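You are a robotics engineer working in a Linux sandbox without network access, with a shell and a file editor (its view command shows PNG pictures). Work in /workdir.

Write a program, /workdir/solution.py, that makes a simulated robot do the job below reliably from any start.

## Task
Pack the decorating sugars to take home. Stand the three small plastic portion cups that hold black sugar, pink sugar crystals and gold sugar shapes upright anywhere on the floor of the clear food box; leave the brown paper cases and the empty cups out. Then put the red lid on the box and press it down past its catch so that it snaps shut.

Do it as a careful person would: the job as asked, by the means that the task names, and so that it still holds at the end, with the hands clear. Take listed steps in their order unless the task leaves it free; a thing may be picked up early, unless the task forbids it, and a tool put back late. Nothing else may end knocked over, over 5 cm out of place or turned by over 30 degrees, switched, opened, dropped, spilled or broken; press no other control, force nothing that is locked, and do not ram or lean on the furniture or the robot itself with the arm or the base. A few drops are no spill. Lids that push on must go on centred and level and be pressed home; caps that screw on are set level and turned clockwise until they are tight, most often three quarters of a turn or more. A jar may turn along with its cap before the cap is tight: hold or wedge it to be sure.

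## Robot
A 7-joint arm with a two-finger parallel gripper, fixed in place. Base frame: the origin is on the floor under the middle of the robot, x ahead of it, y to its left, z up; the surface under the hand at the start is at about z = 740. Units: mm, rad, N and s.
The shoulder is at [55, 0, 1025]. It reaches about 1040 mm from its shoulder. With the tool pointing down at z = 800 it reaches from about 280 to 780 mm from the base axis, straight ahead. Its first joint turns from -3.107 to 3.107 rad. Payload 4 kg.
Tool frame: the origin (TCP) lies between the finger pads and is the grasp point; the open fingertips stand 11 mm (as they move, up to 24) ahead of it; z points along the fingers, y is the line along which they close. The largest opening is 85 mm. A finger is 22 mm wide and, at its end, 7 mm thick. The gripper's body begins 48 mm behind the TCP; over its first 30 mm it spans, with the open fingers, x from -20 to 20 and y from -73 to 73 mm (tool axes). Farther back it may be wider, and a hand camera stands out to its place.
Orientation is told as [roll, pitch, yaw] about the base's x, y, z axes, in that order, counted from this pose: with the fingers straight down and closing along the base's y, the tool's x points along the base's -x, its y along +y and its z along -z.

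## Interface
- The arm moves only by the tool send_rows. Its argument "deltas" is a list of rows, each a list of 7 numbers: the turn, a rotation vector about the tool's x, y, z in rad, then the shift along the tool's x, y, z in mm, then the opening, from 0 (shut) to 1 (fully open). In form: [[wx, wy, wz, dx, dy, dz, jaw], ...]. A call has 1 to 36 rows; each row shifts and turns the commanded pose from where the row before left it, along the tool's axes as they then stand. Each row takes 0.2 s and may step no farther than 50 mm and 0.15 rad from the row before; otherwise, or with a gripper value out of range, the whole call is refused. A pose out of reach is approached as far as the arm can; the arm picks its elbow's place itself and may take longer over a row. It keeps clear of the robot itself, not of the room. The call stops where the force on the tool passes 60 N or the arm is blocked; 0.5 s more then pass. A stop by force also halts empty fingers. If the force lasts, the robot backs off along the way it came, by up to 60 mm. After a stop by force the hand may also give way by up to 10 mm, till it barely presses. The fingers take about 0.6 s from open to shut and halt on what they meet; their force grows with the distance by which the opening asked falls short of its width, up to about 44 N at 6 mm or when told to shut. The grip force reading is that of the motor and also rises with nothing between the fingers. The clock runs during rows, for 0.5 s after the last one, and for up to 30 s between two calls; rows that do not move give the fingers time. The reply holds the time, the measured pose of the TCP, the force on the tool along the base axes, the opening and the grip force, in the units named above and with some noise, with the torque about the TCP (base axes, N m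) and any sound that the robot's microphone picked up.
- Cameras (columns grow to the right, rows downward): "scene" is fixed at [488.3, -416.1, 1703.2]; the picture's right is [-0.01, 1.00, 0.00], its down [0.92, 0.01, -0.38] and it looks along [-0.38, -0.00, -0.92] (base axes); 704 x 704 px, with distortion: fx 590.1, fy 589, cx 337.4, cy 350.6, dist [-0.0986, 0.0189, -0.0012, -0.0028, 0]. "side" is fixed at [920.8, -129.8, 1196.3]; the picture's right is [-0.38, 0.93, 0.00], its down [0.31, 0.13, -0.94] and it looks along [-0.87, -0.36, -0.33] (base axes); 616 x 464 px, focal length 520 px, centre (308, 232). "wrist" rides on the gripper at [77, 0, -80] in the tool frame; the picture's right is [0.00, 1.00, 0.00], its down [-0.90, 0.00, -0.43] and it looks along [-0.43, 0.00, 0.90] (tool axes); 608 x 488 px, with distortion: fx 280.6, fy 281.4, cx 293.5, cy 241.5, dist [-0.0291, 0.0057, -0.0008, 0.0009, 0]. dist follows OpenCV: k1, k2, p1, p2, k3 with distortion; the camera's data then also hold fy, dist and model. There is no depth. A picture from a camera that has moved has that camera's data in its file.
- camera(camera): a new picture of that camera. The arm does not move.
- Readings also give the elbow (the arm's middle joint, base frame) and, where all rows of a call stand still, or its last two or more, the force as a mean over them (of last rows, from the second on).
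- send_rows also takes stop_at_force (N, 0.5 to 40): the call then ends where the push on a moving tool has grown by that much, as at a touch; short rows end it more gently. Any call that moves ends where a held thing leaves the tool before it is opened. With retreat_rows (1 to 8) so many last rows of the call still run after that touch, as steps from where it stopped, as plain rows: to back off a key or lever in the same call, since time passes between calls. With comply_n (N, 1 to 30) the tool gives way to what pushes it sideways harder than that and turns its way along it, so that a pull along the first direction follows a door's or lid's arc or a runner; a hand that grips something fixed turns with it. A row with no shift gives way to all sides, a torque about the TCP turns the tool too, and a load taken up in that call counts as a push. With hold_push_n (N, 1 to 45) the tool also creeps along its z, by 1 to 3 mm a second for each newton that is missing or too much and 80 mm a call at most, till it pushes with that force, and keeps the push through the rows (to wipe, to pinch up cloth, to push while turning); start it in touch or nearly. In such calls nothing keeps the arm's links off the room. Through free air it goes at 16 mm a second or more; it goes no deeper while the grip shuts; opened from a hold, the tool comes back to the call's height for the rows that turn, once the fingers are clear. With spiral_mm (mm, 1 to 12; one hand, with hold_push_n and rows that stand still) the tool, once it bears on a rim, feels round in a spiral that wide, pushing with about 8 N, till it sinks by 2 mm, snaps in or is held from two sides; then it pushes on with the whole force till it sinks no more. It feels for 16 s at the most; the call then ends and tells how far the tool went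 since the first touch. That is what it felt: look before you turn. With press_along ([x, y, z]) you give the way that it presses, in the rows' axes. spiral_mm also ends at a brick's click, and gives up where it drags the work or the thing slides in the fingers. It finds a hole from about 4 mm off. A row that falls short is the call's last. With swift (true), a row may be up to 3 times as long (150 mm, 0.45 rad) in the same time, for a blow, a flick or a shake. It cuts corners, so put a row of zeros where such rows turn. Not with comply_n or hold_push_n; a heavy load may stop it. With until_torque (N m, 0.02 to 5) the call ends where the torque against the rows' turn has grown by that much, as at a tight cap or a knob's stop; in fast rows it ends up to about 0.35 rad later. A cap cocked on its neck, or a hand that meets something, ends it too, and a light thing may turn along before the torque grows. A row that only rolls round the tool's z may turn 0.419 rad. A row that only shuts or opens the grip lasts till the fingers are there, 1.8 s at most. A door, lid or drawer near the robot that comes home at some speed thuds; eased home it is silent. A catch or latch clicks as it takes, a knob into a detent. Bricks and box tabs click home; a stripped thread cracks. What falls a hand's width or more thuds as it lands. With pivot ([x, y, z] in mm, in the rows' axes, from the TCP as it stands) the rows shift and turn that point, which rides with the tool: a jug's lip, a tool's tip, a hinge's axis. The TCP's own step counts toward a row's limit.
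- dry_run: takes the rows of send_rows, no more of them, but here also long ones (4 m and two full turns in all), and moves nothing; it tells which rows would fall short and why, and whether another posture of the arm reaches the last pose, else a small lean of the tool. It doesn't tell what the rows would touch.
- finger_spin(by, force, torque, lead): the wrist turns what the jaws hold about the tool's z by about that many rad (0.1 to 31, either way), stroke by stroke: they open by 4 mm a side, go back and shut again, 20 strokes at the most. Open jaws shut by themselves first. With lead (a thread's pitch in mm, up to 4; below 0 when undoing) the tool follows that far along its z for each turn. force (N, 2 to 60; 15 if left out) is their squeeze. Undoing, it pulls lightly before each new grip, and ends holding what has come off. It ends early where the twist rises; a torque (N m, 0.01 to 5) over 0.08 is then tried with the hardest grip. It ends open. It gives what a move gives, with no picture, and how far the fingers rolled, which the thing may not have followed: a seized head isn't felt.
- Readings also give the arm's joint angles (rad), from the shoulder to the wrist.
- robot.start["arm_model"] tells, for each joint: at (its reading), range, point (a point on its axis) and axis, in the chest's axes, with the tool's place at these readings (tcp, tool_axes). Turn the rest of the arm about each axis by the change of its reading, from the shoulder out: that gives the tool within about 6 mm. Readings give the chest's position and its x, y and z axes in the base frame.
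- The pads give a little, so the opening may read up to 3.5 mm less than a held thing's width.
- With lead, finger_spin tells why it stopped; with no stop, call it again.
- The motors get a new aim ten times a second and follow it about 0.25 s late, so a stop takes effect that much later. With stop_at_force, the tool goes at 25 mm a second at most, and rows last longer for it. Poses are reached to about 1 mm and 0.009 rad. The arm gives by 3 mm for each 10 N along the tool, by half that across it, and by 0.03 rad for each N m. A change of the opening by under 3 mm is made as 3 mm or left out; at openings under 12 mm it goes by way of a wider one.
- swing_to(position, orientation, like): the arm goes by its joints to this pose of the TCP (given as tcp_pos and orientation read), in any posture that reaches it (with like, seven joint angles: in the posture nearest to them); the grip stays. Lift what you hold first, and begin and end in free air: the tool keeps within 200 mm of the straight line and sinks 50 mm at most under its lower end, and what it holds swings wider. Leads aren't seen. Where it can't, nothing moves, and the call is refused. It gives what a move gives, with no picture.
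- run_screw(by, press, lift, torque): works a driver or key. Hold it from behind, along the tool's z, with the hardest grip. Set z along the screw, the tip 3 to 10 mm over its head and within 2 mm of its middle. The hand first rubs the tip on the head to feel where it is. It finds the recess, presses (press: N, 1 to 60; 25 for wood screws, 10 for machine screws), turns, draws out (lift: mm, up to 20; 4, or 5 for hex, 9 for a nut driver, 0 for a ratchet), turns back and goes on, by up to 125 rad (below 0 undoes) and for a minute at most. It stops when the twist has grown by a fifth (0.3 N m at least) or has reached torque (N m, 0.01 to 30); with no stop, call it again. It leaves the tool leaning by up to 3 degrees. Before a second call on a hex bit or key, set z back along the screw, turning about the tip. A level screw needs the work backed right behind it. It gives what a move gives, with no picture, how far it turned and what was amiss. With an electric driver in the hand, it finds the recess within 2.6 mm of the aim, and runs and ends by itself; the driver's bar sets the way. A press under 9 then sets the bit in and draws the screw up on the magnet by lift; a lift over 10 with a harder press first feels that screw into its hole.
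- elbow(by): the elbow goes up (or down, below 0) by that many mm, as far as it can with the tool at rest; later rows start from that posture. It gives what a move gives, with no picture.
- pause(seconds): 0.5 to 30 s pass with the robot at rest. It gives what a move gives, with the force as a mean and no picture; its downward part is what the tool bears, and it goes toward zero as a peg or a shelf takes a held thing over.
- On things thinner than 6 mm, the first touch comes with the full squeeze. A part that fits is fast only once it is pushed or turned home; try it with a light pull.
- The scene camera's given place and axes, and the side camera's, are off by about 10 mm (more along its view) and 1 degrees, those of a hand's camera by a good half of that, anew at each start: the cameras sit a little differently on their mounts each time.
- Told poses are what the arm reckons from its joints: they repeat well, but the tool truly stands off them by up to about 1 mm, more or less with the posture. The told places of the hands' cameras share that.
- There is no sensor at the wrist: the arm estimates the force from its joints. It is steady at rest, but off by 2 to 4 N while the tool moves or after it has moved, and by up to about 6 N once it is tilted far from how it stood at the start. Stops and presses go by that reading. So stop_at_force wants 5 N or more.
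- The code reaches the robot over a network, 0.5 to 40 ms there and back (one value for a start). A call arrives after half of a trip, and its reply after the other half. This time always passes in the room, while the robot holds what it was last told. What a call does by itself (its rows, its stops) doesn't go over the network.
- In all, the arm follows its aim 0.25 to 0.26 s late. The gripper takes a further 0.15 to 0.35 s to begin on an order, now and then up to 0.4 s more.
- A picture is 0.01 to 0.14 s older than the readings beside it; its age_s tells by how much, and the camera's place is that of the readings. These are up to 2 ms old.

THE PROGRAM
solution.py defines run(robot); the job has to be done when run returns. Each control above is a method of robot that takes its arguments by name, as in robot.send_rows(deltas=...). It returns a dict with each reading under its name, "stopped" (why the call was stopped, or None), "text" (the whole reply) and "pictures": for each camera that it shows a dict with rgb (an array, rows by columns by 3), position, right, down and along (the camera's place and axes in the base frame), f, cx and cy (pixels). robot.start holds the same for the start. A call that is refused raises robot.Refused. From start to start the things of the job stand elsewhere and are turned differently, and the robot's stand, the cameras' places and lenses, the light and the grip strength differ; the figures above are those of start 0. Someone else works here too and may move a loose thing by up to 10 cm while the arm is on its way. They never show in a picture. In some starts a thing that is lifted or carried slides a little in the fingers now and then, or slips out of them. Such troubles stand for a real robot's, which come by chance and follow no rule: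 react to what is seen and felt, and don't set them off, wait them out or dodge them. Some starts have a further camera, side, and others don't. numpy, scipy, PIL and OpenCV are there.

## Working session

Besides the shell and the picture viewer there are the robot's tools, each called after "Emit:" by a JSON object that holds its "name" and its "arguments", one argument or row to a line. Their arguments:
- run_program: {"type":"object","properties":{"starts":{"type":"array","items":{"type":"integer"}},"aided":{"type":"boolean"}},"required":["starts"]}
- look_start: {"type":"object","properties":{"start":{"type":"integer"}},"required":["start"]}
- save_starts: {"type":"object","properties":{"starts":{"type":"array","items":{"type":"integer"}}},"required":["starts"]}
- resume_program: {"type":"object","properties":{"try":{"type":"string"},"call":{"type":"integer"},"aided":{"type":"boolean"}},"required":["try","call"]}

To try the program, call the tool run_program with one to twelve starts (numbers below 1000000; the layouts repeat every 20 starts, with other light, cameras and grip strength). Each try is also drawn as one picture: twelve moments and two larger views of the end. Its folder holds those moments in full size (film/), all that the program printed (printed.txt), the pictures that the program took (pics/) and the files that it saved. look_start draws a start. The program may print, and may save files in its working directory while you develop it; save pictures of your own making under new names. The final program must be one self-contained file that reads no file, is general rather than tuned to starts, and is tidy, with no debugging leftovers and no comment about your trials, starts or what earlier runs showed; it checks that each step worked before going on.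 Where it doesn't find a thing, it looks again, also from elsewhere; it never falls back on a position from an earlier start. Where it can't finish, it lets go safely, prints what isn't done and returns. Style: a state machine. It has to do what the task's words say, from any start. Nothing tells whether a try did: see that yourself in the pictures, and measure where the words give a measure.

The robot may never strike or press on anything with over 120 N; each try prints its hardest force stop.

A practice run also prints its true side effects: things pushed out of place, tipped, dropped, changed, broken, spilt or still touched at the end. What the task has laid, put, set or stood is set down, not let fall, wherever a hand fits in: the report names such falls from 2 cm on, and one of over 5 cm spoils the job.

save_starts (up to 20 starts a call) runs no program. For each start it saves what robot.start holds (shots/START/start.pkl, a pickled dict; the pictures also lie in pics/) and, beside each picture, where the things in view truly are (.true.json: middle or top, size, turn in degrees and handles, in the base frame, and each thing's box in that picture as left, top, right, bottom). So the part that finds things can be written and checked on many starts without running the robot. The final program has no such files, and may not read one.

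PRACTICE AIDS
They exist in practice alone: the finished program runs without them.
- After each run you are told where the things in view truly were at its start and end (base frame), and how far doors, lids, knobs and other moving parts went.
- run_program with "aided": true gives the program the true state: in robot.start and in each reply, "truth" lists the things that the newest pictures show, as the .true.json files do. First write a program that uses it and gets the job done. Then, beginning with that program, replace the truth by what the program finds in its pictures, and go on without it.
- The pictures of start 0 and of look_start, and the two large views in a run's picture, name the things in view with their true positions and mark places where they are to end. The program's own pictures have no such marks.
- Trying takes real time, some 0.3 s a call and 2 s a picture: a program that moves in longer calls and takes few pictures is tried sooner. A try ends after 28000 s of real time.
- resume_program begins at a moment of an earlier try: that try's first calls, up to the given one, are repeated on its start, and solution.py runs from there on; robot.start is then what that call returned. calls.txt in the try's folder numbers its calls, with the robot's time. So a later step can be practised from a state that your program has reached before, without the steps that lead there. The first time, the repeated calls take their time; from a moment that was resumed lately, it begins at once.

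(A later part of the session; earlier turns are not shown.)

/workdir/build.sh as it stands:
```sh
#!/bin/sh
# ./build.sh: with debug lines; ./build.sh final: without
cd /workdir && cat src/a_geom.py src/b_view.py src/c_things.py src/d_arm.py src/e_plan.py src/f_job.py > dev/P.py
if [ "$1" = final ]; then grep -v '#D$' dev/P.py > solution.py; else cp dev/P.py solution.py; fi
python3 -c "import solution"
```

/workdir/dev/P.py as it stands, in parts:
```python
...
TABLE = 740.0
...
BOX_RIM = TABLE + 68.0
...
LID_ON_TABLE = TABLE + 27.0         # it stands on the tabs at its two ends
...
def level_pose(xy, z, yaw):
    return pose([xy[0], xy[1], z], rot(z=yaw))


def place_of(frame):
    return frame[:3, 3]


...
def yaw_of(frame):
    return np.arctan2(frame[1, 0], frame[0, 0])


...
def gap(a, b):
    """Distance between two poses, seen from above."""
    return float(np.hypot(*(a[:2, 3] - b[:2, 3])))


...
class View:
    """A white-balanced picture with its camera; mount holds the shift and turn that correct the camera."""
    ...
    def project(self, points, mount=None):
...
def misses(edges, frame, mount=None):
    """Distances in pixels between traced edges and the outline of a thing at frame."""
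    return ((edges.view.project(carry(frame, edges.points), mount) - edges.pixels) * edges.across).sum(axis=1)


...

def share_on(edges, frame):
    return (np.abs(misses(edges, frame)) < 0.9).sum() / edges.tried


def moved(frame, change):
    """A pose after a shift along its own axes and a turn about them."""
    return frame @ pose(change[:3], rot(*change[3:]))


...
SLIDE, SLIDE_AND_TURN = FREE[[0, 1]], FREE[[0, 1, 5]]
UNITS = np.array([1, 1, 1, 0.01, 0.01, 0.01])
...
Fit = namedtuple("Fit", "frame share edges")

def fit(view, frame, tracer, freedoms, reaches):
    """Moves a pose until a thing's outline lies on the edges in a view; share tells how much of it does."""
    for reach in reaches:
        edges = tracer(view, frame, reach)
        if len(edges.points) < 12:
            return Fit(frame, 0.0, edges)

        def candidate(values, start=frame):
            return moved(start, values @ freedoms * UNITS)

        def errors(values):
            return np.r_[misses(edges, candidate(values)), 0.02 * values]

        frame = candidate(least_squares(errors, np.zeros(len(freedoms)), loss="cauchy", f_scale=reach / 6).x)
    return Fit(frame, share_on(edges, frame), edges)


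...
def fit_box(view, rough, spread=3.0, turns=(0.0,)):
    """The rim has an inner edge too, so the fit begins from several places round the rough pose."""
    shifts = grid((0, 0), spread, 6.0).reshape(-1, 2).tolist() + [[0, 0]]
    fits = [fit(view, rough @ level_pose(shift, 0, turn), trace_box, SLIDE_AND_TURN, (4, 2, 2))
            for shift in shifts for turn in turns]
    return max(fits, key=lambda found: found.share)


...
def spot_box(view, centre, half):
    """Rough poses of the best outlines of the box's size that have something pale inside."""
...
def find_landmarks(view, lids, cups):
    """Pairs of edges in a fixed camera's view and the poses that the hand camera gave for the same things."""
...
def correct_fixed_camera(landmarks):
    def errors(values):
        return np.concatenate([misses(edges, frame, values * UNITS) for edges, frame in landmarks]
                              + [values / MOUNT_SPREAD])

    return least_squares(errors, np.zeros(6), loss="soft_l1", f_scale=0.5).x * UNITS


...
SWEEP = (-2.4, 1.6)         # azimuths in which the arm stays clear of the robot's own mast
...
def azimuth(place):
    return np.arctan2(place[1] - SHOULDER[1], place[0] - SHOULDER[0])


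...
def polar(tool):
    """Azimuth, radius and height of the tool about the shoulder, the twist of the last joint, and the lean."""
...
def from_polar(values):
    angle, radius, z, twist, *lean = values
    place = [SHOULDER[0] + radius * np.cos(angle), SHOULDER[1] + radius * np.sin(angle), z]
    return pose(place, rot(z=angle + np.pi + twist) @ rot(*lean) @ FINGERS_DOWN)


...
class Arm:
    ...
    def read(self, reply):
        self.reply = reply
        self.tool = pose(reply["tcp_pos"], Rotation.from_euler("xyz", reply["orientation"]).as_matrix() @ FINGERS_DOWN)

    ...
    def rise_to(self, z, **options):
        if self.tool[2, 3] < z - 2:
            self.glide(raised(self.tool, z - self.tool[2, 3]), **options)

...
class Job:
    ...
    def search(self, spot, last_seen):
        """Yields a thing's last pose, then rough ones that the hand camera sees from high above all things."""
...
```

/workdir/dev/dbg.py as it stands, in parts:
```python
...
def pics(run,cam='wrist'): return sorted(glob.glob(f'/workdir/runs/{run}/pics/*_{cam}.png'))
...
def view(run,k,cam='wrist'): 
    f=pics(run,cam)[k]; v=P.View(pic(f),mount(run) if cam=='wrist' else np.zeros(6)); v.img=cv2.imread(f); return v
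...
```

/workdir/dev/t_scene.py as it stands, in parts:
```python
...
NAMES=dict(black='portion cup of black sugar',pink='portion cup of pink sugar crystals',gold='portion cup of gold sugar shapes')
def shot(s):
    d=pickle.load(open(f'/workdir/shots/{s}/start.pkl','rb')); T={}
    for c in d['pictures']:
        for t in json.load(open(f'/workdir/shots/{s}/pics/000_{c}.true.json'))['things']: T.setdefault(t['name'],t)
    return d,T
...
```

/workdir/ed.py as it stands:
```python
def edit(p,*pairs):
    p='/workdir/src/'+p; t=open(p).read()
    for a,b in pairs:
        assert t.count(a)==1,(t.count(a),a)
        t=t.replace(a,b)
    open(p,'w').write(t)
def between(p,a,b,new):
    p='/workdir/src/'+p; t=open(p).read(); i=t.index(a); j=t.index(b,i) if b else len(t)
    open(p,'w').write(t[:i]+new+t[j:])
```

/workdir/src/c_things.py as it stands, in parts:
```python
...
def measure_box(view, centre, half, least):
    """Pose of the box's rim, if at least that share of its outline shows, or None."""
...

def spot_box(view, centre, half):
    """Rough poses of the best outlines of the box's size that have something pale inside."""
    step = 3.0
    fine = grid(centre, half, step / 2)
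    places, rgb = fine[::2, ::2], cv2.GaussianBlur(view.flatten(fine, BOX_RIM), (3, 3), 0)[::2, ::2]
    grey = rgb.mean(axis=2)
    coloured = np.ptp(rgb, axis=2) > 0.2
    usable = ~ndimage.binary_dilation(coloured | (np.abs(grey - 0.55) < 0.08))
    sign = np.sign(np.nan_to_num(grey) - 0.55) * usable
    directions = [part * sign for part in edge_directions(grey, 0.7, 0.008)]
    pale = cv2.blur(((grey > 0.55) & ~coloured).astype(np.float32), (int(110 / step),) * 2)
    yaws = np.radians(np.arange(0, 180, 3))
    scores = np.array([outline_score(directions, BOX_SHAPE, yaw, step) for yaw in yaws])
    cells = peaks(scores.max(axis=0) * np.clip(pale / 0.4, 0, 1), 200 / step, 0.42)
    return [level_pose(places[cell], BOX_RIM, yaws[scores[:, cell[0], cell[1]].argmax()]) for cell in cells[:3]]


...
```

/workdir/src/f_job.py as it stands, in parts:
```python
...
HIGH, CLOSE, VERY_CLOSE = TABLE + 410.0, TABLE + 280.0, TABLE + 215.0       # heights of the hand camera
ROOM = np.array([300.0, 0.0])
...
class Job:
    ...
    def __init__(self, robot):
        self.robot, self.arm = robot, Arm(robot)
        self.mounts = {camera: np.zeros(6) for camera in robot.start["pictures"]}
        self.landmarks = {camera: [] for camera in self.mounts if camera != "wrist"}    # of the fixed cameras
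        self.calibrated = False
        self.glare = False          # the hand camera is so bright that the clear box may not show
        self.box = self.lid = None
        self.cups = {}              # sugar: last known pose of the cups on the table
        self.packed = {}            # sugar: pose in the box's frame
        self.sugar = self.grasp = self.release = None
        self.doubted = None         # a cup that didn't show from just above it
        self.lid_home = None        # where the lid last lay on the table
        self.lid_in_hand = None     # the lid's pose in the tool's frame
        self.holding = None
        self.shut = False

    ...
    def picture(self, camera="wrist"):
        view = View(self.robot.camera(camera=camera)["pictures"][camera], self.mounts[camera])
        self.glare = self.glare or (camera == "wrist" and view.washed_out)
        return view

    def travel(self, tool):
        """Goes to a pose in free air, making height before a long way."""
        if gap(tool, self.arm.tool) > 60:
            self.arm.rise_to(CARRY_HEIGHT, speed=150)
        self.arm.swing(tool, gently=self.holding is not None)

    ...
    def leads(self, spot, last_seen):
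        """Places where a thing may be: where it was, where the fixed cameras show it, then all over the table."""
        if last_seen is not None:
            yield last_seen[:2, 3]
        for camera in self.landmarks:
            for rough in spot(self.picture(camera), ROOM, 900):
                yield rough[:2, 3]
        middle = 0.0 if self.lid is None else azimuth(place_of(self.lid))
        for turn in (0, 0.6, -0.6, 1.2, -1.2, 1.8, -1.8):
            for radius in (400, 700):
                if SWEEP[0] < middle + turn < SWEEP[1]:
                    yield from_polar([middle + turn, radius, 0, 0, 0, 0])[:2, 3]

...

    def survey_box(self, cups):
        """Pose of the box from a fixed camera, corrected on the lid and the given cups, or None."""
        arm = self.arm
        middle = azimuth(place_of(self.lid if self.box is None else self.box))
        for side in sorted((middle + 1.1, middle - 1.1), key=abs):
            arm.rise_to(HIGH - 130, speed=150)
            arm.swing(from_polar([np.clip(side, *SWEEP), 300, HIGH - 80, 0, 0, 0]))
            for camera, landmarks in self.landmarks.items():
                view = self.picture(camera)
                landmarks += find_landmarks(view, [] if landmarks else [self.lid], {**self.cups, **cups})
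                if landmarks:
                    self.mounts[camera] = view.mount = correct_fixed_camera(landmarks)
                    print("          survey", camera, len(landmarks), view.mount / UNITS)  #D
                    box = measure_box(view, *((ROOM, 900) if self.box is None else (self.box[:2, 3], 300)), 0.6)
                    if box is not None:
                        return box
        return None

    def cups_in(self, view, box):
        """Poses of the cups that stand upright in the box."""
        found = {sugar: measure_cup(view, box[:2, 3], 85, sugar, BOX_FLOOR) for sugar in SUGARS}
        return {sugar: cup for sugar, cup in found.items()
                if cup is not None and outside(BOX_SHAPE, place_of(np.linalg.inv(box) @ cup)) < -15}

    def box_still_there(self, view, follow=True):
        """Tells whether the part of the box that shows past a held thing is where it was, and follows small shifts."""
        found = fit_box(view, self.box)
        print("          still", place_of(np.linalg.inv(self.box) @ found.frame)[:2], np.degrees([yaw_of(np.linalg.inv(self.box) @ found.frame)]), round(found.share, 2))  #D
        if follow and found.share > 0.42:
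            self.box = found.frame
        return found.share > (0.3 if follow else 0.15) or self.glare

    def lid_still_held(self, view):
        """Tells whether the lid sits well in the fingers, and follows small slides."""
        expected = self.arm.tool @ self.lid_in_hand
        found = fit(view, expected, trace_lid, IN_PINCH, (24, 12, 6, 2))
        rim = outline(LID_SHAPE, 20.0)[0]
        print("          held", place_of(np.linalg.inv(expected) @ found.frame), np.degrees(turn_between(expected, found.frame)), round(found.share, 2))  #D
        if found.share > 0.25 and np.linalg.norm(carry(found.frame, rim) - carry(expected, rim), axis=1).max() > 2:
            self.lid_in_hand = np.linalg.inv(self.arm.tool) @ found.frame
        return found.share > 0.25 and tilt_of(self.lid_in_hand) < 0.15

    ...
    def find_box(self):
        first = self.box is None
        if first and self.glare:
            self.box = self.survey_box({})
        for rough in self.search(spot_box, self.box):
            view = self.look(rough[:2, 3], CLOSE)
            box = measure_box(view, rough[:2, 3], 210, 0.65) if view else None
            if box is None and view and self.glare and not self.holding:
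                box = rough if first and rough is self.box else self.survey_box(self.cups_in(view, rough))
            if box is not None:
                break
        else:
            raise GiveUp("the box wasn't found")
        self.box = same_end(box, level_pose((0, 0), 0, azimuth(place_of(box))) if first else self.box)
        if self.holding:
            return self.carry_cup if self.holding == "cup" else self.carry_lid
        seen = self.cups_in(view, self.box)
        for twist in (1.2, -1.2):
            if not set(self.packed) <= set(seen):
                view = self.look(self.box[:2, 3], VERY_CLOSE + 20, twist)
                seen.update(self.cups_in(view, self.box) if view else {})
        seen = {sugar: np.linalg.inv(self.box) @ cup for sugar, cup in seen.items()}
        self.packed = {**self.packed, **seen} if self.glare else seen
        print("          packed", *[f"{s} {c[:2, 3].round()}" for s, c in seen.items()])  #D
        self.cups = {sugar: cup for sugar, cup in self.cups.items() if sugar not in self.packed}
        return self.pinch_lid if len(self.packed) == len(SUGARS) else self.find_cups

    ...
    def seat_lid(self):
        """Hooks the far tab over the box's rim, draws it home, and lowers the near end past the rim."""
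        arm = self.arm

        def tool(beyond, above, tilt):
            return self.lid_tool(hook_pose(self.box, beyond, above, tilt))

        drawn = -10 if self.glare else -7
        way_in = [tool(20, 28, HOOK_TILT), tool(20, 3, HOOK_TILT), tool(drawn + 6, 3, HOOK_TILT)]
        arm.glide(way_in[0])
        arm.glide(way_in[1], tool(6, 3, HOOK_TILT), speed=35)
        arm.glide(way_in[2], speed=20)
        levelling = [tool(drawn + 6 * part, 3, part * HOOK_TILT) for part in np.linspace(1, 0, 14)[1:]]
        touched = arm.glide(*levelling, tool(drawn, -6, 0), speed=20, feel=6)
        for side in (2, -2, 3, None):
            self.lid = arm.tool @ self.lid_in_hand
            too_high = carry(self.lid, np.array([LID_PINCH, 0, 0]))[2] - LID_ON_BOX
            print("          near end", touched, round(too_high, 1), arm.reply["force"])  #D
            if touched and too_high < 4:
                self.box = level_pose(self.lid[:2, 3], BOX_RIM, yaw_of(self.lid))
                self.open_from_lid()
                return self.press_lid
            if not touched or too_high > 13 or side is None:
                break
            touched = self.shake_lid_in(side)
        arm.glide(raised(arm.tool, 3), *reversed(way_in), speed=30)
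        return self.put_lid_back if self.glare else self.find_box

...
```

View /workdir/v/a.png

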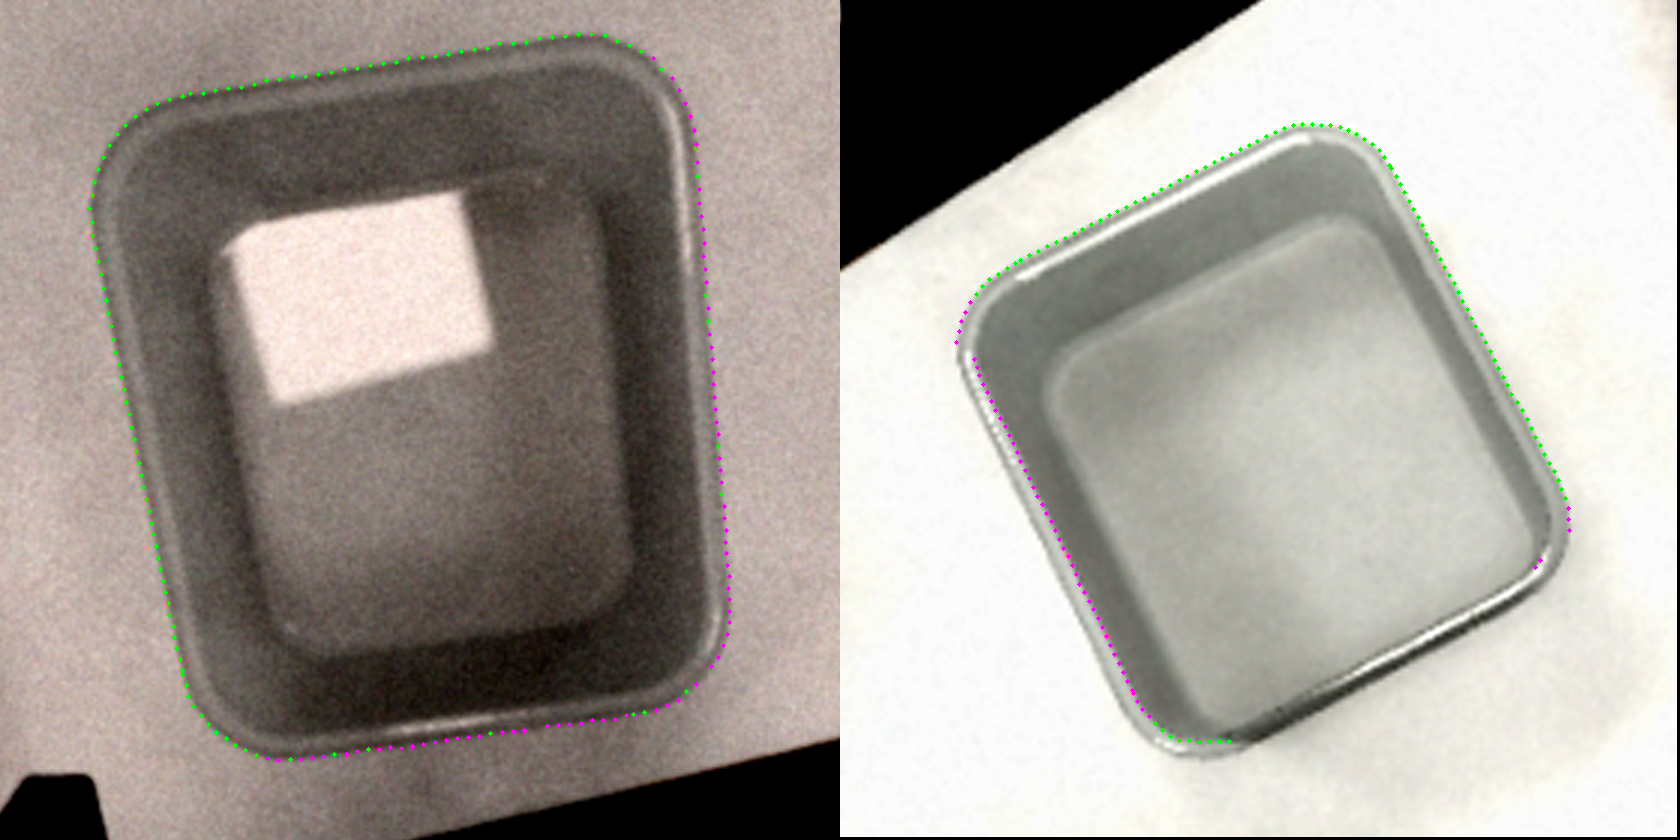

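```bash
cd /workdir && cat > a.py <<'E'
from ed import *
between('b_view.py','def fit(view',None,'''def fit(view, frame, tracer, freedoms, reaches, swell=0.0):
    """Moves a pose until a thing's outline lies on the edges in a view; share tells how much of it does.

    The outline may swell or shrink by up to swell pixels, as blur makes it.
    """
    for reach in reaches:
        edges = tracer(view, frame, reach)
        if len(edges.points) < 12:
            return Fit(frame, 0.0, edges)

        def unpack(values, start=frame):
            return moved(start, values[1:] @ freedoms * UNITS), swell * np.tanh(values[0])

        def errors(values):
            candidate, margin = unpack(values)
            return np.r_[misses(edges, candidate) + margin, 0.5 * values[0], 0.02 * values[1:]]

        frame, margin = unpack(least_squares(errors, np.zeros(1 + len(freedoms)), loss="cauchy", f_scale=reach / 6).x)
    return Fit(frame, share_on(edges, frame, margin), edges)

''')
edit('b_view.py',('''def share_on(edges, frame):
    return (np.abs(misses(edges, frame)) < 0.9).sum() / edges.tried''','''def share_on(edges, frame, margin=0.0):
    return (np.abs(misses(edges, frame) + margin) < 0.9).sum() / edges.tried'''))
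edit('c_things.py',('trace_box, SLIDE_AND_TURN, (4, 2, 2))','trace_box, SLIDE_AND_TURN, (4, 2, 2), swell=1.0)'))
E
cp dev/P.py dev/Pold.py; python a.py; ./build.sh; cat dev/t_scene.py | head -30; ls shots | wc -l
```

```text
import sys,pickle,json; sys.path.insert(0,'dev')
from dbg import *
from P import *
NAMES=dict(black='portion cup of black sugar',pink='portion cup of pink sugar crystals',gold='portion cup of gold sugar shapes')
def shot(s):
    d=pickle.load(open(f'/workdir/shots/{s}/start.pkl','rb')); T={}
    for c in d['pictures']:
        for t in json.load(open(f'/workdir/shots/{s}/pics/000_{c}.true.json'))['things']: T.setdefault(t['name'],t)
    return d,T
if __name__=='__main__':
  E=[]
  for s in range(40):
    d,T=shot(s)
    if 'lid' not in T or 'take-home box' not in T: print(s,'no truth'); continue
    lid=level_pose(T['lid']['centre'],LID_ON_TABLE,np.radians(T['lid']['yaw'])); box=level_pose(T['take-home box']['centre'],BOX_RIM,np.radians(T['take-home box']['yaw']))
    v=View(d['pictures']['scene'],np.zeros(6))
    r=spot_lid(v,lid[:2,3],150)
    if not r: print(s,'no lid'); continue
    fl=fit(v,same_end(r[0],lid),trace_lid,SLIDE_AND_TURN,(6,3,2))
    o=[]
    for use in (0,1):
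        v.mount=np.zeros(6); S=[fl];F=[lid]
        if use:
            for k,n in NAMES.items():
                if n not in T: continue
                c=level_pose(T[n]['centre'],TABLE+30,0)
                for rc in spot_cups(v,c[:2,3],45,k)[:1]: S.append(fit(v,rc,trace_cup,SLIDE,(2,2)));F.append(c)
        v.mount=correct_fixed_camera(S,F)
        b=spot_box(v,box[:2,3],200)
        if not b: o+=[np.nan]*4; continue
40
```

```bash
cd /workdir && cat > dev/t_swell.py <<'E'
import sys,os; sys.path.insert(0,'dev')
from t_scene import *
import Pold
from multiprocessing import Pool
def scene(s):
    d,T=shot(s)
    if 'lid' not in T or 'take-home box' not in T: return f'{s} no truth'
    lid=level_pose(T['lid']['centre'],LID_ON_TABLE,np.radians(T['lid']['yaw'])); box=level_pose(T['take-home box']['centre'],BOX_RIM,np.radians(T['take-home box']['yaw']))
    o=f"{s} "
    for use in (0,1):
        v=View(d['pictures']['scene'],np.zeros(6))
        cups={k:level_pose(T[n]['centre'],TABLE+30,0) for k,n in NAMES.items() if n in T and use}
        L=find_landmarks(v,[lid],cups)
        if not L: o+=' none'; continue
        v.mount=correct_fixed_camera(L)
        for M in (Pold,P):
            r=spot_box(v,box[:2,3],200)
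            if not r: o+=' | unspotted'; continue
            f=M.fit_box(v,r[0])
            if f.share<.85: f=M.fit_box(v,r[0],12.,(0,np.pi/2))
            o+=f" | {f.share:.2f} {gap(f.frame,box):4.1f}"
    return o+(' W' if View(d['pictures']['wrist'],np.zeros(6)).washed_out else '')
def wrist(run):
    t=open(f'runs/{run}/printed.txt').read(); m=re.search(r"box \[(.*?)\] \[(.*?)\]",t)
    if not m or 'mount' not in t: return None
    box=level_pose([float(x) for x in m[1].split()],BOX_RIM,np.radians(float(m[2])))
    for k in range(len(pics(run))):
        v=view(run,k)
        if abs(v.told[2,3]-1020)<25 and np.linalg.norm(v.project(box[:3,3])-[300,190])<70:
            a,b=Pold.fit_box(v,box),P.fit_box(v,box)
            return f"{run} {a.share:.2f} {b.share:.2f} {b.frame[:2,3]-a.frame[:2,3]} {np.mean(v.img.min(2)>235):.2f}"
if __name__=='__main__':
  with Pool(os.cpu_count()) as p:
    r=p.map(scene,range(40))
    for i in range(20): print(f"{r[i]:62s}",r[i+20])
    runs=[x for x in sorted(os.listdir('runs')) if x[:3]>='020']
    for x in p.map(wrist,runs):
        if x: print(x)
E
OMP_NUM_THREADS=1 python dev/t_swell.py 2>&1 | grep -v "^ *box"; nproc
```

```text
0 no truth                                                     20  | 0.77  1.7 | 0.90  2.3 | 0.91  1.1 | 0.86  1.1
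1 no truth                                                     21 no truth
2 no truth                                                     22  | 0.65  1.8 | 0.91  3.3 | 0.91  0.8 | 0.96  1.0
3 no truth                                                     23  | 0.84  1.0 | 0.86  0.9 | 0.80  0.8 | 0.87  1.2
4  none | 0.79  0.7 | 0.77  0.8                                24  | 0.81  2.2 | 0.78  2.0 | 0.83  2.1 | 0.80  1.9
5  | 0.82  1.8 | 0.95  2.0 | 0.94  1.1 | 0.96  1.0 W           25 no truth
6 no truth                                                     26 no truth
7  | 0.54  8.8 | 0.91  4.8 | 0.62  6.1 | 0.98  1.5             27 no truth
8  | 0.76  1.3 | 0.95  1.4 | 0.95  0.5 | 0.94  0.8             28  | 0.83  0.7 | 0.86  3.9 | 0.87  0.3 | 0.93  0.3
9  | 0.72  1.4 | 0.88  1.7 | 0.77  1.3 | 0.90  1.6             29 no truth
10 no truth                                                    30  | 0.78  0.8 | 0.91  0.5 | 0.92  1.8 | 0.90  1.9 W
11 no truth                                                    31  | 0.89  0.1 | 0.69  3.0 | 0.94  0.6 | 0.67  3.2
12  | 0.81  0.8 | 0.79  0.8 | 0.79  0.5 | 0.88  0.8            32  | 0.84  0.5 | 0.86  0.1 | 0.86  1.1 | 0.88  1.1
13  | 0.86  1.6 | 0.95  1.5 | 0.98  0.6 | 0.94  0.4            33  | 0.72  3.4 | 0.86  2.3 | 0.93  0.2 | 0.92  0.5
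14 no truth                                                    34  | 0.73  1.9 | 0.93  2.8 | 0.95  0.3 | 0.95  0.2
15  | 0.51  5.7 | 0.83  3.4 | 0.76  1.0 | 0.98  0.8            35  | 0.96  1.3 | 0.93  1.2 | 0.95  1.0 | 0.93  0.9
16  | 0.74  1.7 | 0.85  1.4 | 0.84  1.5 | 0.85  1.6            36 no truth
17 no truth                                                    37  | 0.51  8.7 | 0.87  5.4 | 0.63  1.9 | 0.85  3.6
18 no truth                                                    38  | 0.82  2.6 | 0.82  2.6 | 0.81  2.1 | 0.81  2.1
19  | 0.59  2.4 | 0.87  1.6 | 0.89  0.6 | 0.87  0.6            39  | 0.58  5.4 | 0.88  2.7 | 0.63  0.7 | 0.85  3.3
021_start100 0.85 0.90 [ 0.1 -0.1] 0.00
021_start101 0.98 0.98 [-0.1  0. ] 0.01
021_start102 0.35 0.35 [-0.2  0.1] 0.00
021_start103 0.97 0.97 [-0.1  0.1] 0.00
021_start104 0.91 0.90 [-0. -0.] 0.00
021_start5 0.19 0.17 [ 0.6 -0.1] 0.51
025_start100 0.88 0.91 [ 0.1 -0.1] 0.00
025_start101 0.98 0.98 [-0.  0.] 0.01
025_start5 0.21 0.19 [0.4 0. ] 0.50
025_start6 0.95 0.95 [-0. -0.] 0.38
028_start10 1.00 1.00 [-0.  0.] 0.01
028_start11 0.96 0.96 [-0.  0.] 0.00
028_start12 1.00 1.00 [-0.  0.] 0.00
028_start7 0.68 1.00 [-0.4 -0.2] 0.02
028_start8 1.00 1.00 [-0.  0.] 0.01
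028_start9 1.00 1.00 [-0.  0.] 0.00
035_start11 0.97 0.97 [-0.  0.] 0.00
035_start12 1.00 1.00 [0. 0.] 0.00
035_start13 1.00 1.00 [-0.  0.] 0.01
035_start14 0.98 0.98 [ 0. -0.] 0.00
035_start15 1.00 1.00 [0. 0.] 0.01
035_start7 0.59 0.99 [-0.4 -0.3] 0.02
2
```

```bash
cd /workdir && cat > a.py <<'E'
from ed import *
edit('f_job.py',
('''        self.landmarks = {camera: [] for camera in self.mounts if camera != "wrist"}    # of the fixed cameras
''','''        self.landmarks = []         # that correct the scene camera
'''),
('''        self.box = self.lid = None
''','''        self.blind = False          # the box didn't show, and its pose comes from the scene camera
        self.box = self.lid = None
'''),
('''        for camera in self.landmarks:
            for rough in spot(''','''        for camera in sorted(set(self.mounts) - {"wrist"}):
            for rough in spot('''),
('''            if box is None and view and self.glare and not self.holding:
''','''            self.blind = box is None
            if self.blind and view and self.glare:
'''),
('drawn = -10 if self.glare else -7','drawn = -10 if self.blind else -7'),
('return self.put_lid_back if self.glare else self.find_box','return self.put_lid_back if self.blind else self.find_box'),
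)
between('f_job.py','    def survey_box','    def cups_in','''    def survey_box(self, cups):
        """Pose of the box from the scene camera, corrected on the lid and the given cups, or None."""
        arm = self.arm
        middle = azimuth(place_of(self.lid if self.box is None else self.box))
        for side in sorted((middle + 1.1, middle - 1.1), key=abs):
            arm.rise_to(HIGH - 130, speed=150)
            attitude = polar(arm.tool)[3:] if self.holding else (0, 0, 0)
            self.travel(from_polar([np.clip(side, *SWEEP), 420 if self.holding else 300, HIGH - 80, *attitude]))
            view = self.picture("scene")
            self.landmarks += find_landmarks(view, [] if self.landmarks else [self.lid], {**self.cups, **cups})
            if self.landmarks:
                self.mounts["scene"] = view.mount = correct_fixed_camera(self.landmarks)
                print("          survey", len(self.landmarks), view.mount / UNITS)  #D
                box = measure_box(view, *((ROOM, 900) if self.box is None else (self.box[:2, 3], 300)), 0.62)
                if box is not None:
                    return box
        return None

''')
between('f_job.py','    def box_still_there','    def lid_still_held','''    def box_still_there(self, view, follow=True):
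        """Tells whether the part of the box that shows past a held thing is where it was, and follows small shifts."""
        if self.blind:
            return not shows_box_moved(self.picture("scene"), self.box)
        found = fit_box(view, self.box)
        print("          still", place_of(np.linalg.inv(self.box) @ found.frame)[:2], np.degrees([yaw_of(np.linalg.inv(self.box) @ found.frame)]), round(found.share, 2))  #D
        if follow and found.share > 0.42:
            self.box = found.frame
        return found.share > (0.3 if follow else 0.15)

''')
edit('c_things.py',('''def spot_box(view, centre, half):''','''def shows_box_moved(view, box):
    """Tells whether what shows of the box fits another place nearby better than its own."""
    least = max(fit_box(view, box).share + 0.1, 0.35)
    print("          moved?", round(least, 2), [(round(gap(r, box)), round(fit_box(view, r).share, 2)) for r in spot_box(view, box[:2, 3], 240)])  #D
    return any(15 < gap(rough, box) < 130 and fit_box(view, rough).share > least
               for rough in spot_box(view, box[:2, 3], 240))


def spot_box(view, centre, half):'''))
E
python a.py; ./build.sh
```

```text
(no output)
```

Emit:
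{"name": "run_program", "arguments": {
  "starts": [5,7,30,16,17]
}}

```text
start 5: the program ran to its end; ended at 243 s after 182 calls; force stops 0; side effects: none; picture: runs/036_start5/film.png
truly, at the start (base frame, mm): portion cup of black sugar middle [797.0, 33.0, 755.0], turned 90.0 degrees; box top [414.0, -93.0, 744.0], turned -17.0 degrees; portion cup of pink sugar crystals middle [825.0, 73.0, 755.0], turned 90.0 degrees; portion cup of gold sugar shapes middle [853.0, 142.0, 755.0], turned -169.0 degrees; take-home box middle [414.0, -93.0, 774.0], turned -17.0 degrees; lid middle [480.0, 290.0, 758.0], turned 90.0 degrees; wiping cloth middle [692.0, 288.0, 741.0], its own corners [[776.0, 198.0, 742.0], [781.0, 367.0, 742.0], [613.0, 374.0, 741.0], [608.0, 205.0, 741.0]], 100% lying open
truly, at the end (base frame, mm): portion cup of black sugar middle [390.0, -112.0, 759.0], turned -25.0 degrees; portion cup of pink sugar crystals middle [405.0, -66.0, 759.0], turned 107.0 degrees; portion cup of gold sugar shapes middle [447.0, -106.0, 759.0], turned 163.0 degrees; take-home box middle [408.0, -93.0, 774.0], turned -17.0 degrees; lid middle [408.0, -93.0, 806.0], turned 163.0 degrees; table sponge middle [637.0, -215.0, 756.0]; frog pattern card middle [755.0, -100.0, 740.0], its own corners [[825.0, -208.0, 740.0], [826.0, 8.0, 740.0], [686.0, 8.0, 740.0], [685.0, -208.0, 740.0]], 100% lying open; baking case of rainbow sprinkles middle [724.0, 53.0, 755.0], turned 90.0 degrees
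 -0.01] [480.  289.9 767. ] [89.9] 0.96 True
  17.9 s  find_box
          survey 1 [ -0.8  -0.1 -23.8   1.4   0.1   0.7]
          box [411.6 -93.9 808. ] [162.9] 0.73
          packed
  30.1 s  find_cups
          grasp pink 6.5 0.4
  37.7 s  pick_cup
          again [-1.   1.7  0. ]
          grip 41.5 41.4 0.52
          grip 40.4 41.1 1.42
          in hand 0.38
  54.1 s  carry_cup
  59.5 s  stand_cup
          moved? 0.64 [(6, np.float64(0.5))]
          moved? 0.72 [(7, np.float64(0.51))]
          moved? 0.71 [(4, np.float64(0.45)), (185, np.float64(0.34))]
  73.2 s  find_box
          survey 4 [  3.4 -33.5 -29.8  -1.6  -0.3   0.5]
          box [412.7 -89.  808. ] [163.5] 0.78
          packed pink [-9. 23.]
  81.7 s  find_cups
          grasp black 8.8 0.15
  88.6 s  pick_cup
          again [-0.2  0.1  0. ]
          grip 41.5 42.2 0.08
          grip 41.2 41.1 0.68
          in hand 0.6
 104.6 s  carry_cup
 110.7 s  stand_cup
          moved? 0.55 [(7, np.float64(0.47))]
          moved? 0.53 [(13, np.float64(0.49))]
          moved? 0.52 [(11, np.float64(0.47))]
 123.7 s  find_box
          survey 7 [  5.2 -24.2 -29.4  -0.8  -0.4   0.3]
          box [414.8 -93.5 808. ] [163.2] 0.89
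          packed black [-12. -23.] pink [-12.  27.]
 132.0 s  find_cups
          grasp gold 7.2 0.35
 139.3 s  pick_cup
          again [-0.4  0.1  0. ]
          grip 41.5 41.1 0.05
          grip 40.1 40.7 1.25
          in hand 0.5
 157.5 s  carry_cup
 163.5 s  stand_cup
          moved? 0.53 [(18, np.float64(0.36))]
          moved? 0.55 [(15, np.float64(0.33))]
          moved? 0.63 [(28, np.float64(0.31))]
 176.8 s  find_box
          survey 10 [  6.8 -28.9 -30.8  -1.2  -0.6   0.4]
          box [415.  -93.6 808. ] [163.2] 0.9
          packed black [-12. -24.] pink [-13.  27.] gold [40. -1.]
 183.4 s  pinch_lid
          lid [480.  289.9 767. ] [89.8  0. ]
          again [0.7 0.1 0. ] 0.92
          again [-0.1  0.   0. ] 0.53
          pinched 11.8 [-1.3  0.6  0. ] [ 0.   0.  -0.2] 0.45 787.2
          held [ 0.2 -0.2  0.4] [-0.3 -0.3  0. ] 0.55
 201.6 s  carry_lid
          held [ 0.1 -0.5  0.4] [ 0.4 -0.3 -0.1] 0.55
          moved? 0.47 []
 207.8 s  seat_lid
          near end True 0.3 [2.3, -0.2, 0.8]
 220.1 s  press_lid
          lid [408.8 -93.7 816.4] [-17.2   0.6]
          touch 0.1
          pressed True 35.4 -1.9
 241.4 s  check_lid
          lid [409.  -93.3 815.6] [-17.3   0.4]
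Done: the three cups are in the box and its lid has snapped shut.

start 7: the program ran to its end; ended at 240 s after 178 calls; force stops 0; side effects: none; picture: runs/036_start7/film.png
truly, at the start (base frame, mm): portion cup of black sugar middle [603.0, -155.0, 755.0], turned -104.0 degrees; box top [433.0, -93.0, 744.0], turned 174.0 degrees; portion cup of pink sugar crystals middle [775.0, -27.0, 755.0], turned 90.0 degrees; portion cup of gold sugar shapes middle [823.0, 49.0, 755.0], turned 93.0 degrees; take-home box middle [433.0, -93.0, 774.0], turned 174.0 degrees; lid middle [430.0, 190.0, 758.0], turned 90.0 degrees; teaspoon middle [430.0, 535.0, 747.0], turned -180.0 degrees; teaspoon middle [412.0, 571.0, 747.0], turned 178.0 degrees; wiping cloth middle [642.0, 188.0, 741.0], its own corners [[726.0, 98.0, 742.0], [731.0, 267.0, 742.0], [563.0, 274.0, 741.0], [558.0, 105.0, 741.0]], 100% lying open; teaspoon middle [434.0, 607.0, 747.0], turned 176.0 degrees
truly, at the end (base frame, mm): portion cup of black sugar middle [384.0, -157.0, 759.0], turned -171.0 degrees; box top [389.0, -181.0, 744.0], turned 173.0 degrees; portion cup of pink sugar crystals middle [377.0, -207.0, 759.0], turned 11.0 degrees; portion cup of gold sugar shapes middle [428.0, -187.0, 759.0], turned 82.0 degrees; take-home box middle [389.0, -181.0, 774.0], turned 173.0 degrees; lid middle [389.0, -181.0, 806.0], turned -7.0 degrees; table sponge middle [587.0, -315.0, 756.0]; baking case of rainbow sprinkles middle [674.0, -47.0, 755.0], turned 90.0 degrees; frog pattern card middle [705.0, -200.0, 740.0], its own corners [[775.0, -308.0, 740.0], [776.0, -92.0, 740.0], [636.0, -92.0, 740.0], [635.0, -308.0, 740.0]], 100% lying open; baking case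 of sugar pearls middle [712.0, 33.0, 755.0], turned 90.0 degrees
   0.0 s  calibrate
          mount [2.76, -0.06, 0.32, -0.77, -0.03, 0.12] [429.7 190.  767. ] [90.2] 0.99 False
  18.1 s  find_box
          box [433.1 -93.1 808. ] [173.7] 1.0
          packed
  27.0 s  find_cups
          grasp black 10.0 0.0
  33.9 s  pick_cup
          again [-0.3  0.7  0. ]
          grip 41.5 41.6 0.72
          in hand 0.52
  45.9 s  carry_cup
  50.1 s  stand_cup
          still [-3.5 -2.8] [-1.1] 0.23
  51.0 s  find_box
          box [ 394.1 -154.6  808. ] [90.5] 0.38
          box [ 390.2 -179.9  808. ] [-3.8] 0.41
          box [638.4 -66.2 808. ] [-115.5] 0.31
          box [ 390.5 -181.9  808. ] [173.4] 0.79
  82.6 s  carry_cup
  87.4 s  stand_cup
          still [0.3 0.1] [-0.1] 0.86
          still [ 0.1 -0.2] [-0.] 0.79
          still [-2.   3.3] [0.3] 0.36
  98.2 s  find_box
          box [ 390.2 -181.8  808. ] [173.3] 0.89
          packed black [-9. 23.]
 100.8 s  find_cups
          grasp pink 9.6 0.05
 108.8 s  pick_cup
          again [ 0.2 -0.8  0. ]
          grip 41.5 41.6 0.48
          grip 40.6 41.3 1.75
          in hand 0.38
 125.2 s  carry_cup
 130.9 s  stand_cup
          still [0.1 0.1] [0.1] 0.83
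          still [0.3 0.3] [-0.1] 0.78
          still [ 0.2 -0.1] [0.1] 0.44
 142.2 s  find_box
          box [ 390.2 -182.   808. ] [173.3] 0.91
          packed black [-9. 23.] pink [ -9. -27.]
 144.8 s  find_cups
          grasp gold 8.0 0.25
 149.2 s  pick_cup
          again [-0.8  0.   0. ]
          grip 41.5 41.6 1.0
          in hand 0.45
 164.1 s  carry_cup
 170.0 s  stand_cup
          still [-0.4  0.1] [0.] 0.74
          still [ 0.  -0.3] [0.] 0.72
          still [ 0.1 -0. ] [-0.1] 0.41
 181.1 s  find_box
          box [ 389.9 -182.4  808. ] [173.3] 0.88
          packed black [-9. 23.] pink [ -9. -27.] gold [38. -1.]
 182.8 s  pinch_lid
          lid [429.9 189.7 767. ] [90.2  0. ]
          again [0.3 0.9 0. ] 0.8
          again [-0.8 -0.4  0. ] 0.41
          pinched 11.9 [ 0.2 -0.1  0. ] [0. 0. 0.] 0.35 788.0
          held [-0.3 -0.3  0.2] [ 1.2 -0.1  0.3] 0.44
 200.0 s  carry_lid
          held [ 0.9 -1.1  0.8] [ 0.7 -0.6 -0.1] 0.44
          still [0.8 0.2] [-0.1] 0.56
 205.5 s  seat_lid
          near end True -0.2 [-0.2, -2.7, 0.5]
 217.1 s  press_lid
          lid [ 387.9 -181.1  816.5] [-7.   0.2]
          touch 0.6
          pressed True 36.7 -1.4
 238.3 s  check_lid
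          lid [ 389.1 -181.1  815.6] [-7.1  0.2]
Done: the three cups are in the box and its lid has snapped shut.

start 30: the program ran to its end; ended at 183 s after 150 calls; force stops 0; side effects: none; picture: runs/036_start30/film.png
truly, at the start (base frame, mm): portion cup of black sugar middle [697.0, -67.0, 755.0], turned 90.0 degrees; box top [411.0, -14.0, 744.0], turned 96.0 degrees; portion cup of pink sugar crystals middle [725.0, -27.0, 755.0], turned 90.0 degrees; portion cup of gold sugar shapes middle [741.0, 43.0, 755.0], turned -7.0 degrees; take-home box middle [411.0, -14.0, 774.0], turned 96.0 degrees; baking case of rainbow sprinkles middle [624.0, -47.0, 755.0], turned 90.0 degrees; baking case of sugar pearls middle [662.0, 33.0, 755.0], turned 90.0 degrees; table sponge middle [537.0, -315.0, 756.0]; frog pattern card middle [655.0, -200.0, 740.0], its own corners [[725.0, -308.0, 740.0], [726.0, -92.0, 740.0], [586.0, -92.0, 740.0], [585.0, -308.0, 740.0]], 100% lying open; lid middle [380.0, 190.0, 758.0], turned 90.0 degrees
truly, at the end (base frame, mm): portion cup of black sugar middle [385.0, 1.0, 759.0], turned 86.0 degrees; portion cup of pink sugar crystals middle [437.0, 6.0, 759.0], turned 48.0 degrees; portion cup of gold sugar shapes middle [414.0, -46.0, 759.0], turned -94.0 degrees; take-home box middle [411.0, -6.0, 774.0], turned 96.0 degrees; lid middle [411.0, -6.0, 806.0], turned 96.0 degrees; baking case of rainbow sprinkles middle [624.0, -47.0, 755.0], turned 90.0 degrees; baking case of sugar pearls middle [662.0, 33.0, 755.0], turned 90.0 degrees; wiping cloth middle [592.0, 188.0, 741.0], its own corners [[676.0, 98.0, 742.0], [681.0, 267.0, 742.0], [513.0, 274.0, 741.0], [508.0, 105.0, 741.0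]], 100% lying open; table sponge middle [537.0, -315.0, 756.0]; frog pattern card middle [655.0, -200.0, 740.0], its own corners [[725.0, -308.0, 740.0], [726.0, -92.0, 740.0], [586.0, -92.0, 740.0], [585.0, -308.0, 740.0]], 100% lying open
   0.0 s  calibrate
          mount [-2.32, 2.8, -7.11, 0.01, 0.58, -0.01] [379.5 189.9 767. ] [89.9] 1.0 False
  18.5 s  find_box
          box [410.6 -13.9 808. ] [95.7] 1.0
          packed
  26.8 s  find_cups
          grasp pink 9.7 0.0
  33.4 s  pick_cup
          again [-0.2  0.   0. ]
          grip 41.5 41.6 0.72
          in hand 0.36
  45.9 s  carry_cup
  49.8 s  stand_cup
          still [0.  0.6] [-0.] 0.84
          still [-0.2  0.1] [-0.] 0.68
          still [0.1 0. ] [-0.] 0.52
  60.6 s  find_box
          box [410.5 -14.1 808. ] [95.6] 1.0
          packed pink [-10.  27.]
  62.3 s  find_cups
          grasp black 9.9 0.0
  65.2 s  pick_cup
          again [0.3 0.4 0. ]
          grip 41.5 41.6 0.32
          grip 40.6 40.8 1.27
          in hand 0.56
  80.8 s  carry_cup
  85.0 s  stand_cup
          still [-0.2  0.6] [0.] 0.87
          still [0.1 0.1] [0.] 0.81
          still [ 0. -0.] [-0.] 0.77
  95.9 s  find_box
          box [410.6 -13.8 808. ] [95.6] 1.0
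          packed black [-10. -25.] pink [-10.  27.]
  97.6 s  find_cups
          grasp gold 10.0 0.0
 100.8 s  pick_cup
          again [0.2 0.5 0. ]
          grip 41.5 41.6 0.7
          in hand 0.34
 111.9 s  carry_cup
 117.0 s  stand_cup
          still [0.7 0.3] [-0.] 0.81
          still [ 0.2 -0. ] [0.] 0.74
          still [-0.3 -0.1] [0.] 0.49
 127.8 s  find_box
          box [410.5 -13.9 808. ] [95.6] 1.0
          packed black [-10. -25.] pink [-10.  27.] gold [39. -0.]
 131.1 s  pinch_lid
          lid [379.4 189.7 767. ] [89.9  0. ]
          again [0.1 0.3 0. ] 0.93
          again [0.3 0.2 0. ] 0.56
          pinched 11.9 [0.7 0.1 0. ] [ 0.   0.  -0.1] 0.44 787.5
          held [-0.1 -0.3  0.5] [ 0.2 -0.4  0. ] 0.51
 147.4 s  carry_lid
          held [-0.2 -0.2  0.3] [ 0.1 -0.2 -0.1] 0.55
          still [0.2 1. ] [0.1] 0.57
 151.4 s  seat_lid
          near end True 0.1 [0.0, 1.5, 1.1]
 162.6 s  press_lid
          lid [410.9  -7.2 816.4] [-84.5   0.2]
          touch 0.2
          pressed True 31.1 -1.8
 181.6 s  check_lid
          lid [410.8  -6.3 815. ] [-84.4   0. ]
Done: the three cups are in the box and its lid has snapped shut.

start 16: the program ran to its end; ended at 192 s after 154 calls; force stops 0; side effects: none; picture: runs/036_start16/film.png
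truly, at the start (base frame, mm): portion cup of black sugar middle [626.0, 185.0, 755.0], turned 89.0 degrees; box top [449.0, 69.0, 744.0], turned -137.0 degrees; portion cup of pink sugar crystals middle [709.0, 387.0, 755.0], turned 135.0 degrees; portion cup of gold sugar shapes middle [684.0, 425.0, 755.0], turned 135.0 degrees; take-home box middle [449.0, 69.0, 774.0], turned -137.0 degrees; lid middle [311.0, 297.0, 758.0], turned 135.0 degrees; wiping cloth middle [463.0, 445.0, 741.0], its own corners [[585.0, 441.0, 742.0], [470.0, 564.0, 742.0], [346.0, 450.0, 741.0], [461.0, 327.0, 741.0]], 100% lying open; baking case of sugar pearls middle [622.0, 385.0, 755.0], turned 135.0 degrees; baking case of rainbow sprinkles middle [651.0, 302.0, 755.0], turned 135.0 degrees
truly, at the end (base frame, mm): portion cup of black sugar middle [423.0, 77.0, 759.0], turned 40.0 degrees; box top [446.0, 66.0, 744.0], turned -137.0 degrees; portion cup of pink sugar crystals middle [458.0, 42.0, 759.0], turned 118.0 degrees; portion cup of gold sugar shapes middle [476.0, 95.0, 759.0], turned 145.0 degrees; take-home box middle [446.0, 66.0, 774.0], turned -137.0 degrees; lid middle [446.0, 66.0, 806.0], turned 43.0 degrees; baking case of rainbow sprinkles middle [651.0, 302.0, 755.0], turned 135.0 degrees; wiping cloth middle [463.0, 445.0, 741.0], its own corners [[585.0, 441.0, 742.0], [470.0, 564.0, 742.0], [346.0, 450.0, 741.0], [461.0, 327.0, 741.0]], 100% lying open; baking case of sugar pearls middle [622.0, 385.0, 755.0], turned 135.0 degrees; table sponge middle [779.0, 51.0, 756.0]; frog pattern card middle [782.0, 216.0, 740.0], its own corners [[907.0, 188.0, 740.0], [755.0, 342.0, 740.0], [656.0, 243.0, 740.0], [808.0, 90.0, 740.0]], 100% lying open
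   0.0 s  calibrate
          mount [-4.12, -1.08, 14.69, 0.65, 0.66, 0.65] [311.7 297.4 767. ] [134.9] 1.0 False
  18.0 s  find_box
          box [449.7  69.  808. ] [43.1] 0.96
          packed
  27.0 s  find_cups
          grasp black 10.0 0.0
  33.8 s  pick_cup
          again [0.2 0.1 0. ]
          grip 41.5 41.6 0.68
          in hand 0.5
  45.4 s  carry_cup
  49.0 s  stand_cup
          still [ 0.2 -0.5] [0.] 0.77
          still [-0.1  0.2] [-0.1] 0.71
          still [-0.4  0.4] [-0.] 0.5
  59.5 s  find_box
          box [449.7  69.1 808. ] [43.] 0.96
          packed black [-10.  23.]
  61.8 s  find_cups
          grasp pink 6.5 0.4
  69.8 s  pick_cup
          again [-0.2  0.1  0. ]
          grip 41.5 41.6 0.75
          in hand 0.46
  82.9 s  carry_cup
  88.4 s  stand_cup
          still [0.1 0.2] [0.] 0.71
          still [-0.1 -0. ] [0.] 0.53
          still [-0.5 -0.1] [-0.] 0.43
  99.1 s  find_box
          box [449.7  69.1 808. ] [43.1] 0.96
          packed black [-10.  23.] pink [ -8. -26.]
 101.8 s  find_cups
          grasp gold 8.4 0.2
 105.5 s  pick_cup
          again [-0.2  0.3  0. ]
          grip 41.5 41.3 0.05
          grip 40.3 40.8 1.02
          in hand 0.45
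 121.7 s  carry_cup
 127.0 s  stand_cup
          still [0.3 0.4] [-0.] 0.74
          still [ 0.1 -0.5] [-0.] 0.51
          still [ 0.3 -0.1] [0.2] 0.38
 137.6 s  find_box
          box [449.6  69.3 808. ] [43.1] 0.96
          packed black [-10.  23.] pink [ -8. -26.] gold [41. -0.]
 139.7 s  pinch_lid
          lid [311.8 297.3 767. ] [134.9   0. ]
          again [0.2 0.3 0. ] 0.87
          again [-0.1  0.1  0. ] 0.48
          pinched 11.9 [ 0.5 -0.1  0. ] [ 0.  0. -0.] 0.35 787.3
          held [-0.   0.2  0.5] [-0.1 -0.4  0.1] 0.38
 154.9 s  carry_lid
          held [0.8 0.5 0.8] [-0.4 -0.6  0.1] 0.41
          still [ 0.  -0.6] [-0.] 0.49
 160.1 s  seat_lid
          near end True -0.1 [0.2, 0.2, 1.2]
 171.3 s  press_lid
          lid [446.9  66.7 816.1] [43.5  0.2]
          touch 0.0
          pressed True 28.9 -1.7
 190.1 s  check_lid
          lid [446.9  66.8 815. ] [43.4  0.2]
Done: the three cups are in the box and its lid has snapped shut.

start 17: the program ran to its end; ended at 205 s after 161 calls; force stops 0; side effects: none; picture: runs/036_start17/film.png
truly, at the start (base frame, mm): portion cup of black sugar middle [573.0, 78.0, 755.0], turned 103.0 degrees; box top [430.0, -191.0, 744.0], turned -116.0 degrees; portion cup of pink sugar crystals middle [775.0, 23.0, 755.0], turned 90.0 degrees; portion cup of gold sugar shapes middle [814.0, 103.0, 755.0], turned -59.0 degrees; take-home box middle [430.0, -191.0, 774.0], turned -116.0 degrees; table sponge middle [587.0, -265.0, 756.0]; kitchen cleaner spray trigger middle [335.0, -717.0, 965.0], turned to -0.0 degrees (shut 0.0, open 20.0); kitchen cleaner spray middle [335.0, -680.0, 875.0], turned 90.0 degrees
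truly, at the end (base frame, mm): portion cup of black sugar middle [457.0, -198.0, 759.0], turned 68.0 degrees; box top [428.0, -197.0, 744.0], turned -116.0 degrees; portion cup of pink sugar crystals middle [411.0, -176.0, 759.0], turned 62.0 degrees; portion cup of gold sugar shapes middle [411.0, -230.0, 759.0], turned 177.0 degrees; take-home box middle [428.0, -197.0, 774.0], turned -116.0 degrees; lid middle [428.0, -197.0, 806.0], turned 64.0 degrees; table sponge middle [587.0, -265.0, 756.0]; frog pattern card middle [705.0, -150.0, 740.0], its own corners [[775.0, -258.0, 740.0], [776.0, -42.0, 740.0], [636.0, -42.0, 740.0], [635.0, -258.0, 740.0]], 100% lying open; baking case of rainbow sprinkles middle [674.0, 3.0, 755.0], turned 90.0 degrees
truly, parts that move: kitchen cleaner spray trigger turns from 0 (shut) to 20 (open) degrees: -0 at the start, -0 to -0 on the way, -0 at the end
   0.0 s  calibrate
          mount [-1.37, -1.44, 9.05, 0.88, 0.03, -0.62] [430.6 240.  767. ] [89.9] 1.0 False
  18.4 s  find_box
          box [ 430.4 -191.1  808. ] [64.1] 1.0
          packed
  27.7 s  find_cups
          grasp black 10.0 0.0
  34.6 s  pick_cup
          again [-0.2  0.   0. ]
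          grip 41.5 41.7 0.52
          grip 40.7 41.1 1.62
          in hand 0.56
  50.8 s  carry_cup
  55.0 s  stand_cup
          still [0.1 0.5] [-0.1] 0.78
          still [-0.2  0.5] [0.] 0.79
          still [-0.4 -0.4] [0.2] 0.54
  66.0 s  find_box
          box [ 430.4 -191.   808. ] [64.] 1.0
          packed black [-10.  27.]
  67.7 s  find_cups
          grasp pink 9.6 0.05
  75.6 s  pick_cup
          again [-0.2  0.1  0. ]
          grip 41.5 42.0 0.05
          grip 41.0 41.7 1.12
          in hand 0.36
  92.3 s  carry_cup
  97.7 s  stand_cup
          still [-0.1  0.6] [0.] 0.9
          still [ 0.1 -0.2] [0.] 0.84
          still [ 0.4 -0.2] [-0.] 0.57
 108.7 s  find_box
          box [ 430.4 -191.   808. ] [64.1] 1.0
          packed black [-10.  27.] pink [-10. -24.]
 110.2 s  find_cups
          grasp gold 8.4 0.2
 114.3 s  pick_cup
          again [-0.2  0.2  0. ]
          grip 41.5 41.7 0.7
          in hand 0.41
 126.5 s  carry_cup
 133.2 s  stand_cup
          still [0.3 0.1] [0.1] 0.75
          still [ 0.1 -0. ] [-0.1] 0.53
          still [ 0.  -0.1] [0.1] 0.42
 144.1 s  find_box
          box [ 430.6 -190.9  808. ] [64.] 1.0
          packed black [-10.  27.] pink [-10. -24.] gold [37. -0.]
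 147.6 s  pinch_lid
          lid [430.5 240.3 767. ] [89.9  0. ]
          again [ 0.4 -0.4  0. ] 0.92
          again [ 0.1 -0.1  0. ] 0.5
          pinched 12.0 [ 0.9 -0.4  0. ] [ 0.   0.  -0.1] 0.35 787.3
          held [-0.3 -0.1  0.5] [-0.1 -0.3 -0.1] 0.41
 164.2 s  carry_lid
          held [-0.2 -0.4  0.3] [-0.6 -0.2 -0.1] 0.43
          still [-0.4 -0.8] [-0.] 0.52
 168.6 s  seat_lid
          near end True 0.1 [0.4, -0.8, 1.7]
 180.0 s  press_lid
          lid [ 429.  -196.8  816.2] [63.8  0.1]
          touch 0.2
          pressed True 34.2 -1.9
 202.9 s  check_lid
          lid [ 428.3 -197.   815. ] [63.8  0.1]
Done: the three cups are in the box and its lid has snapped shut.
```

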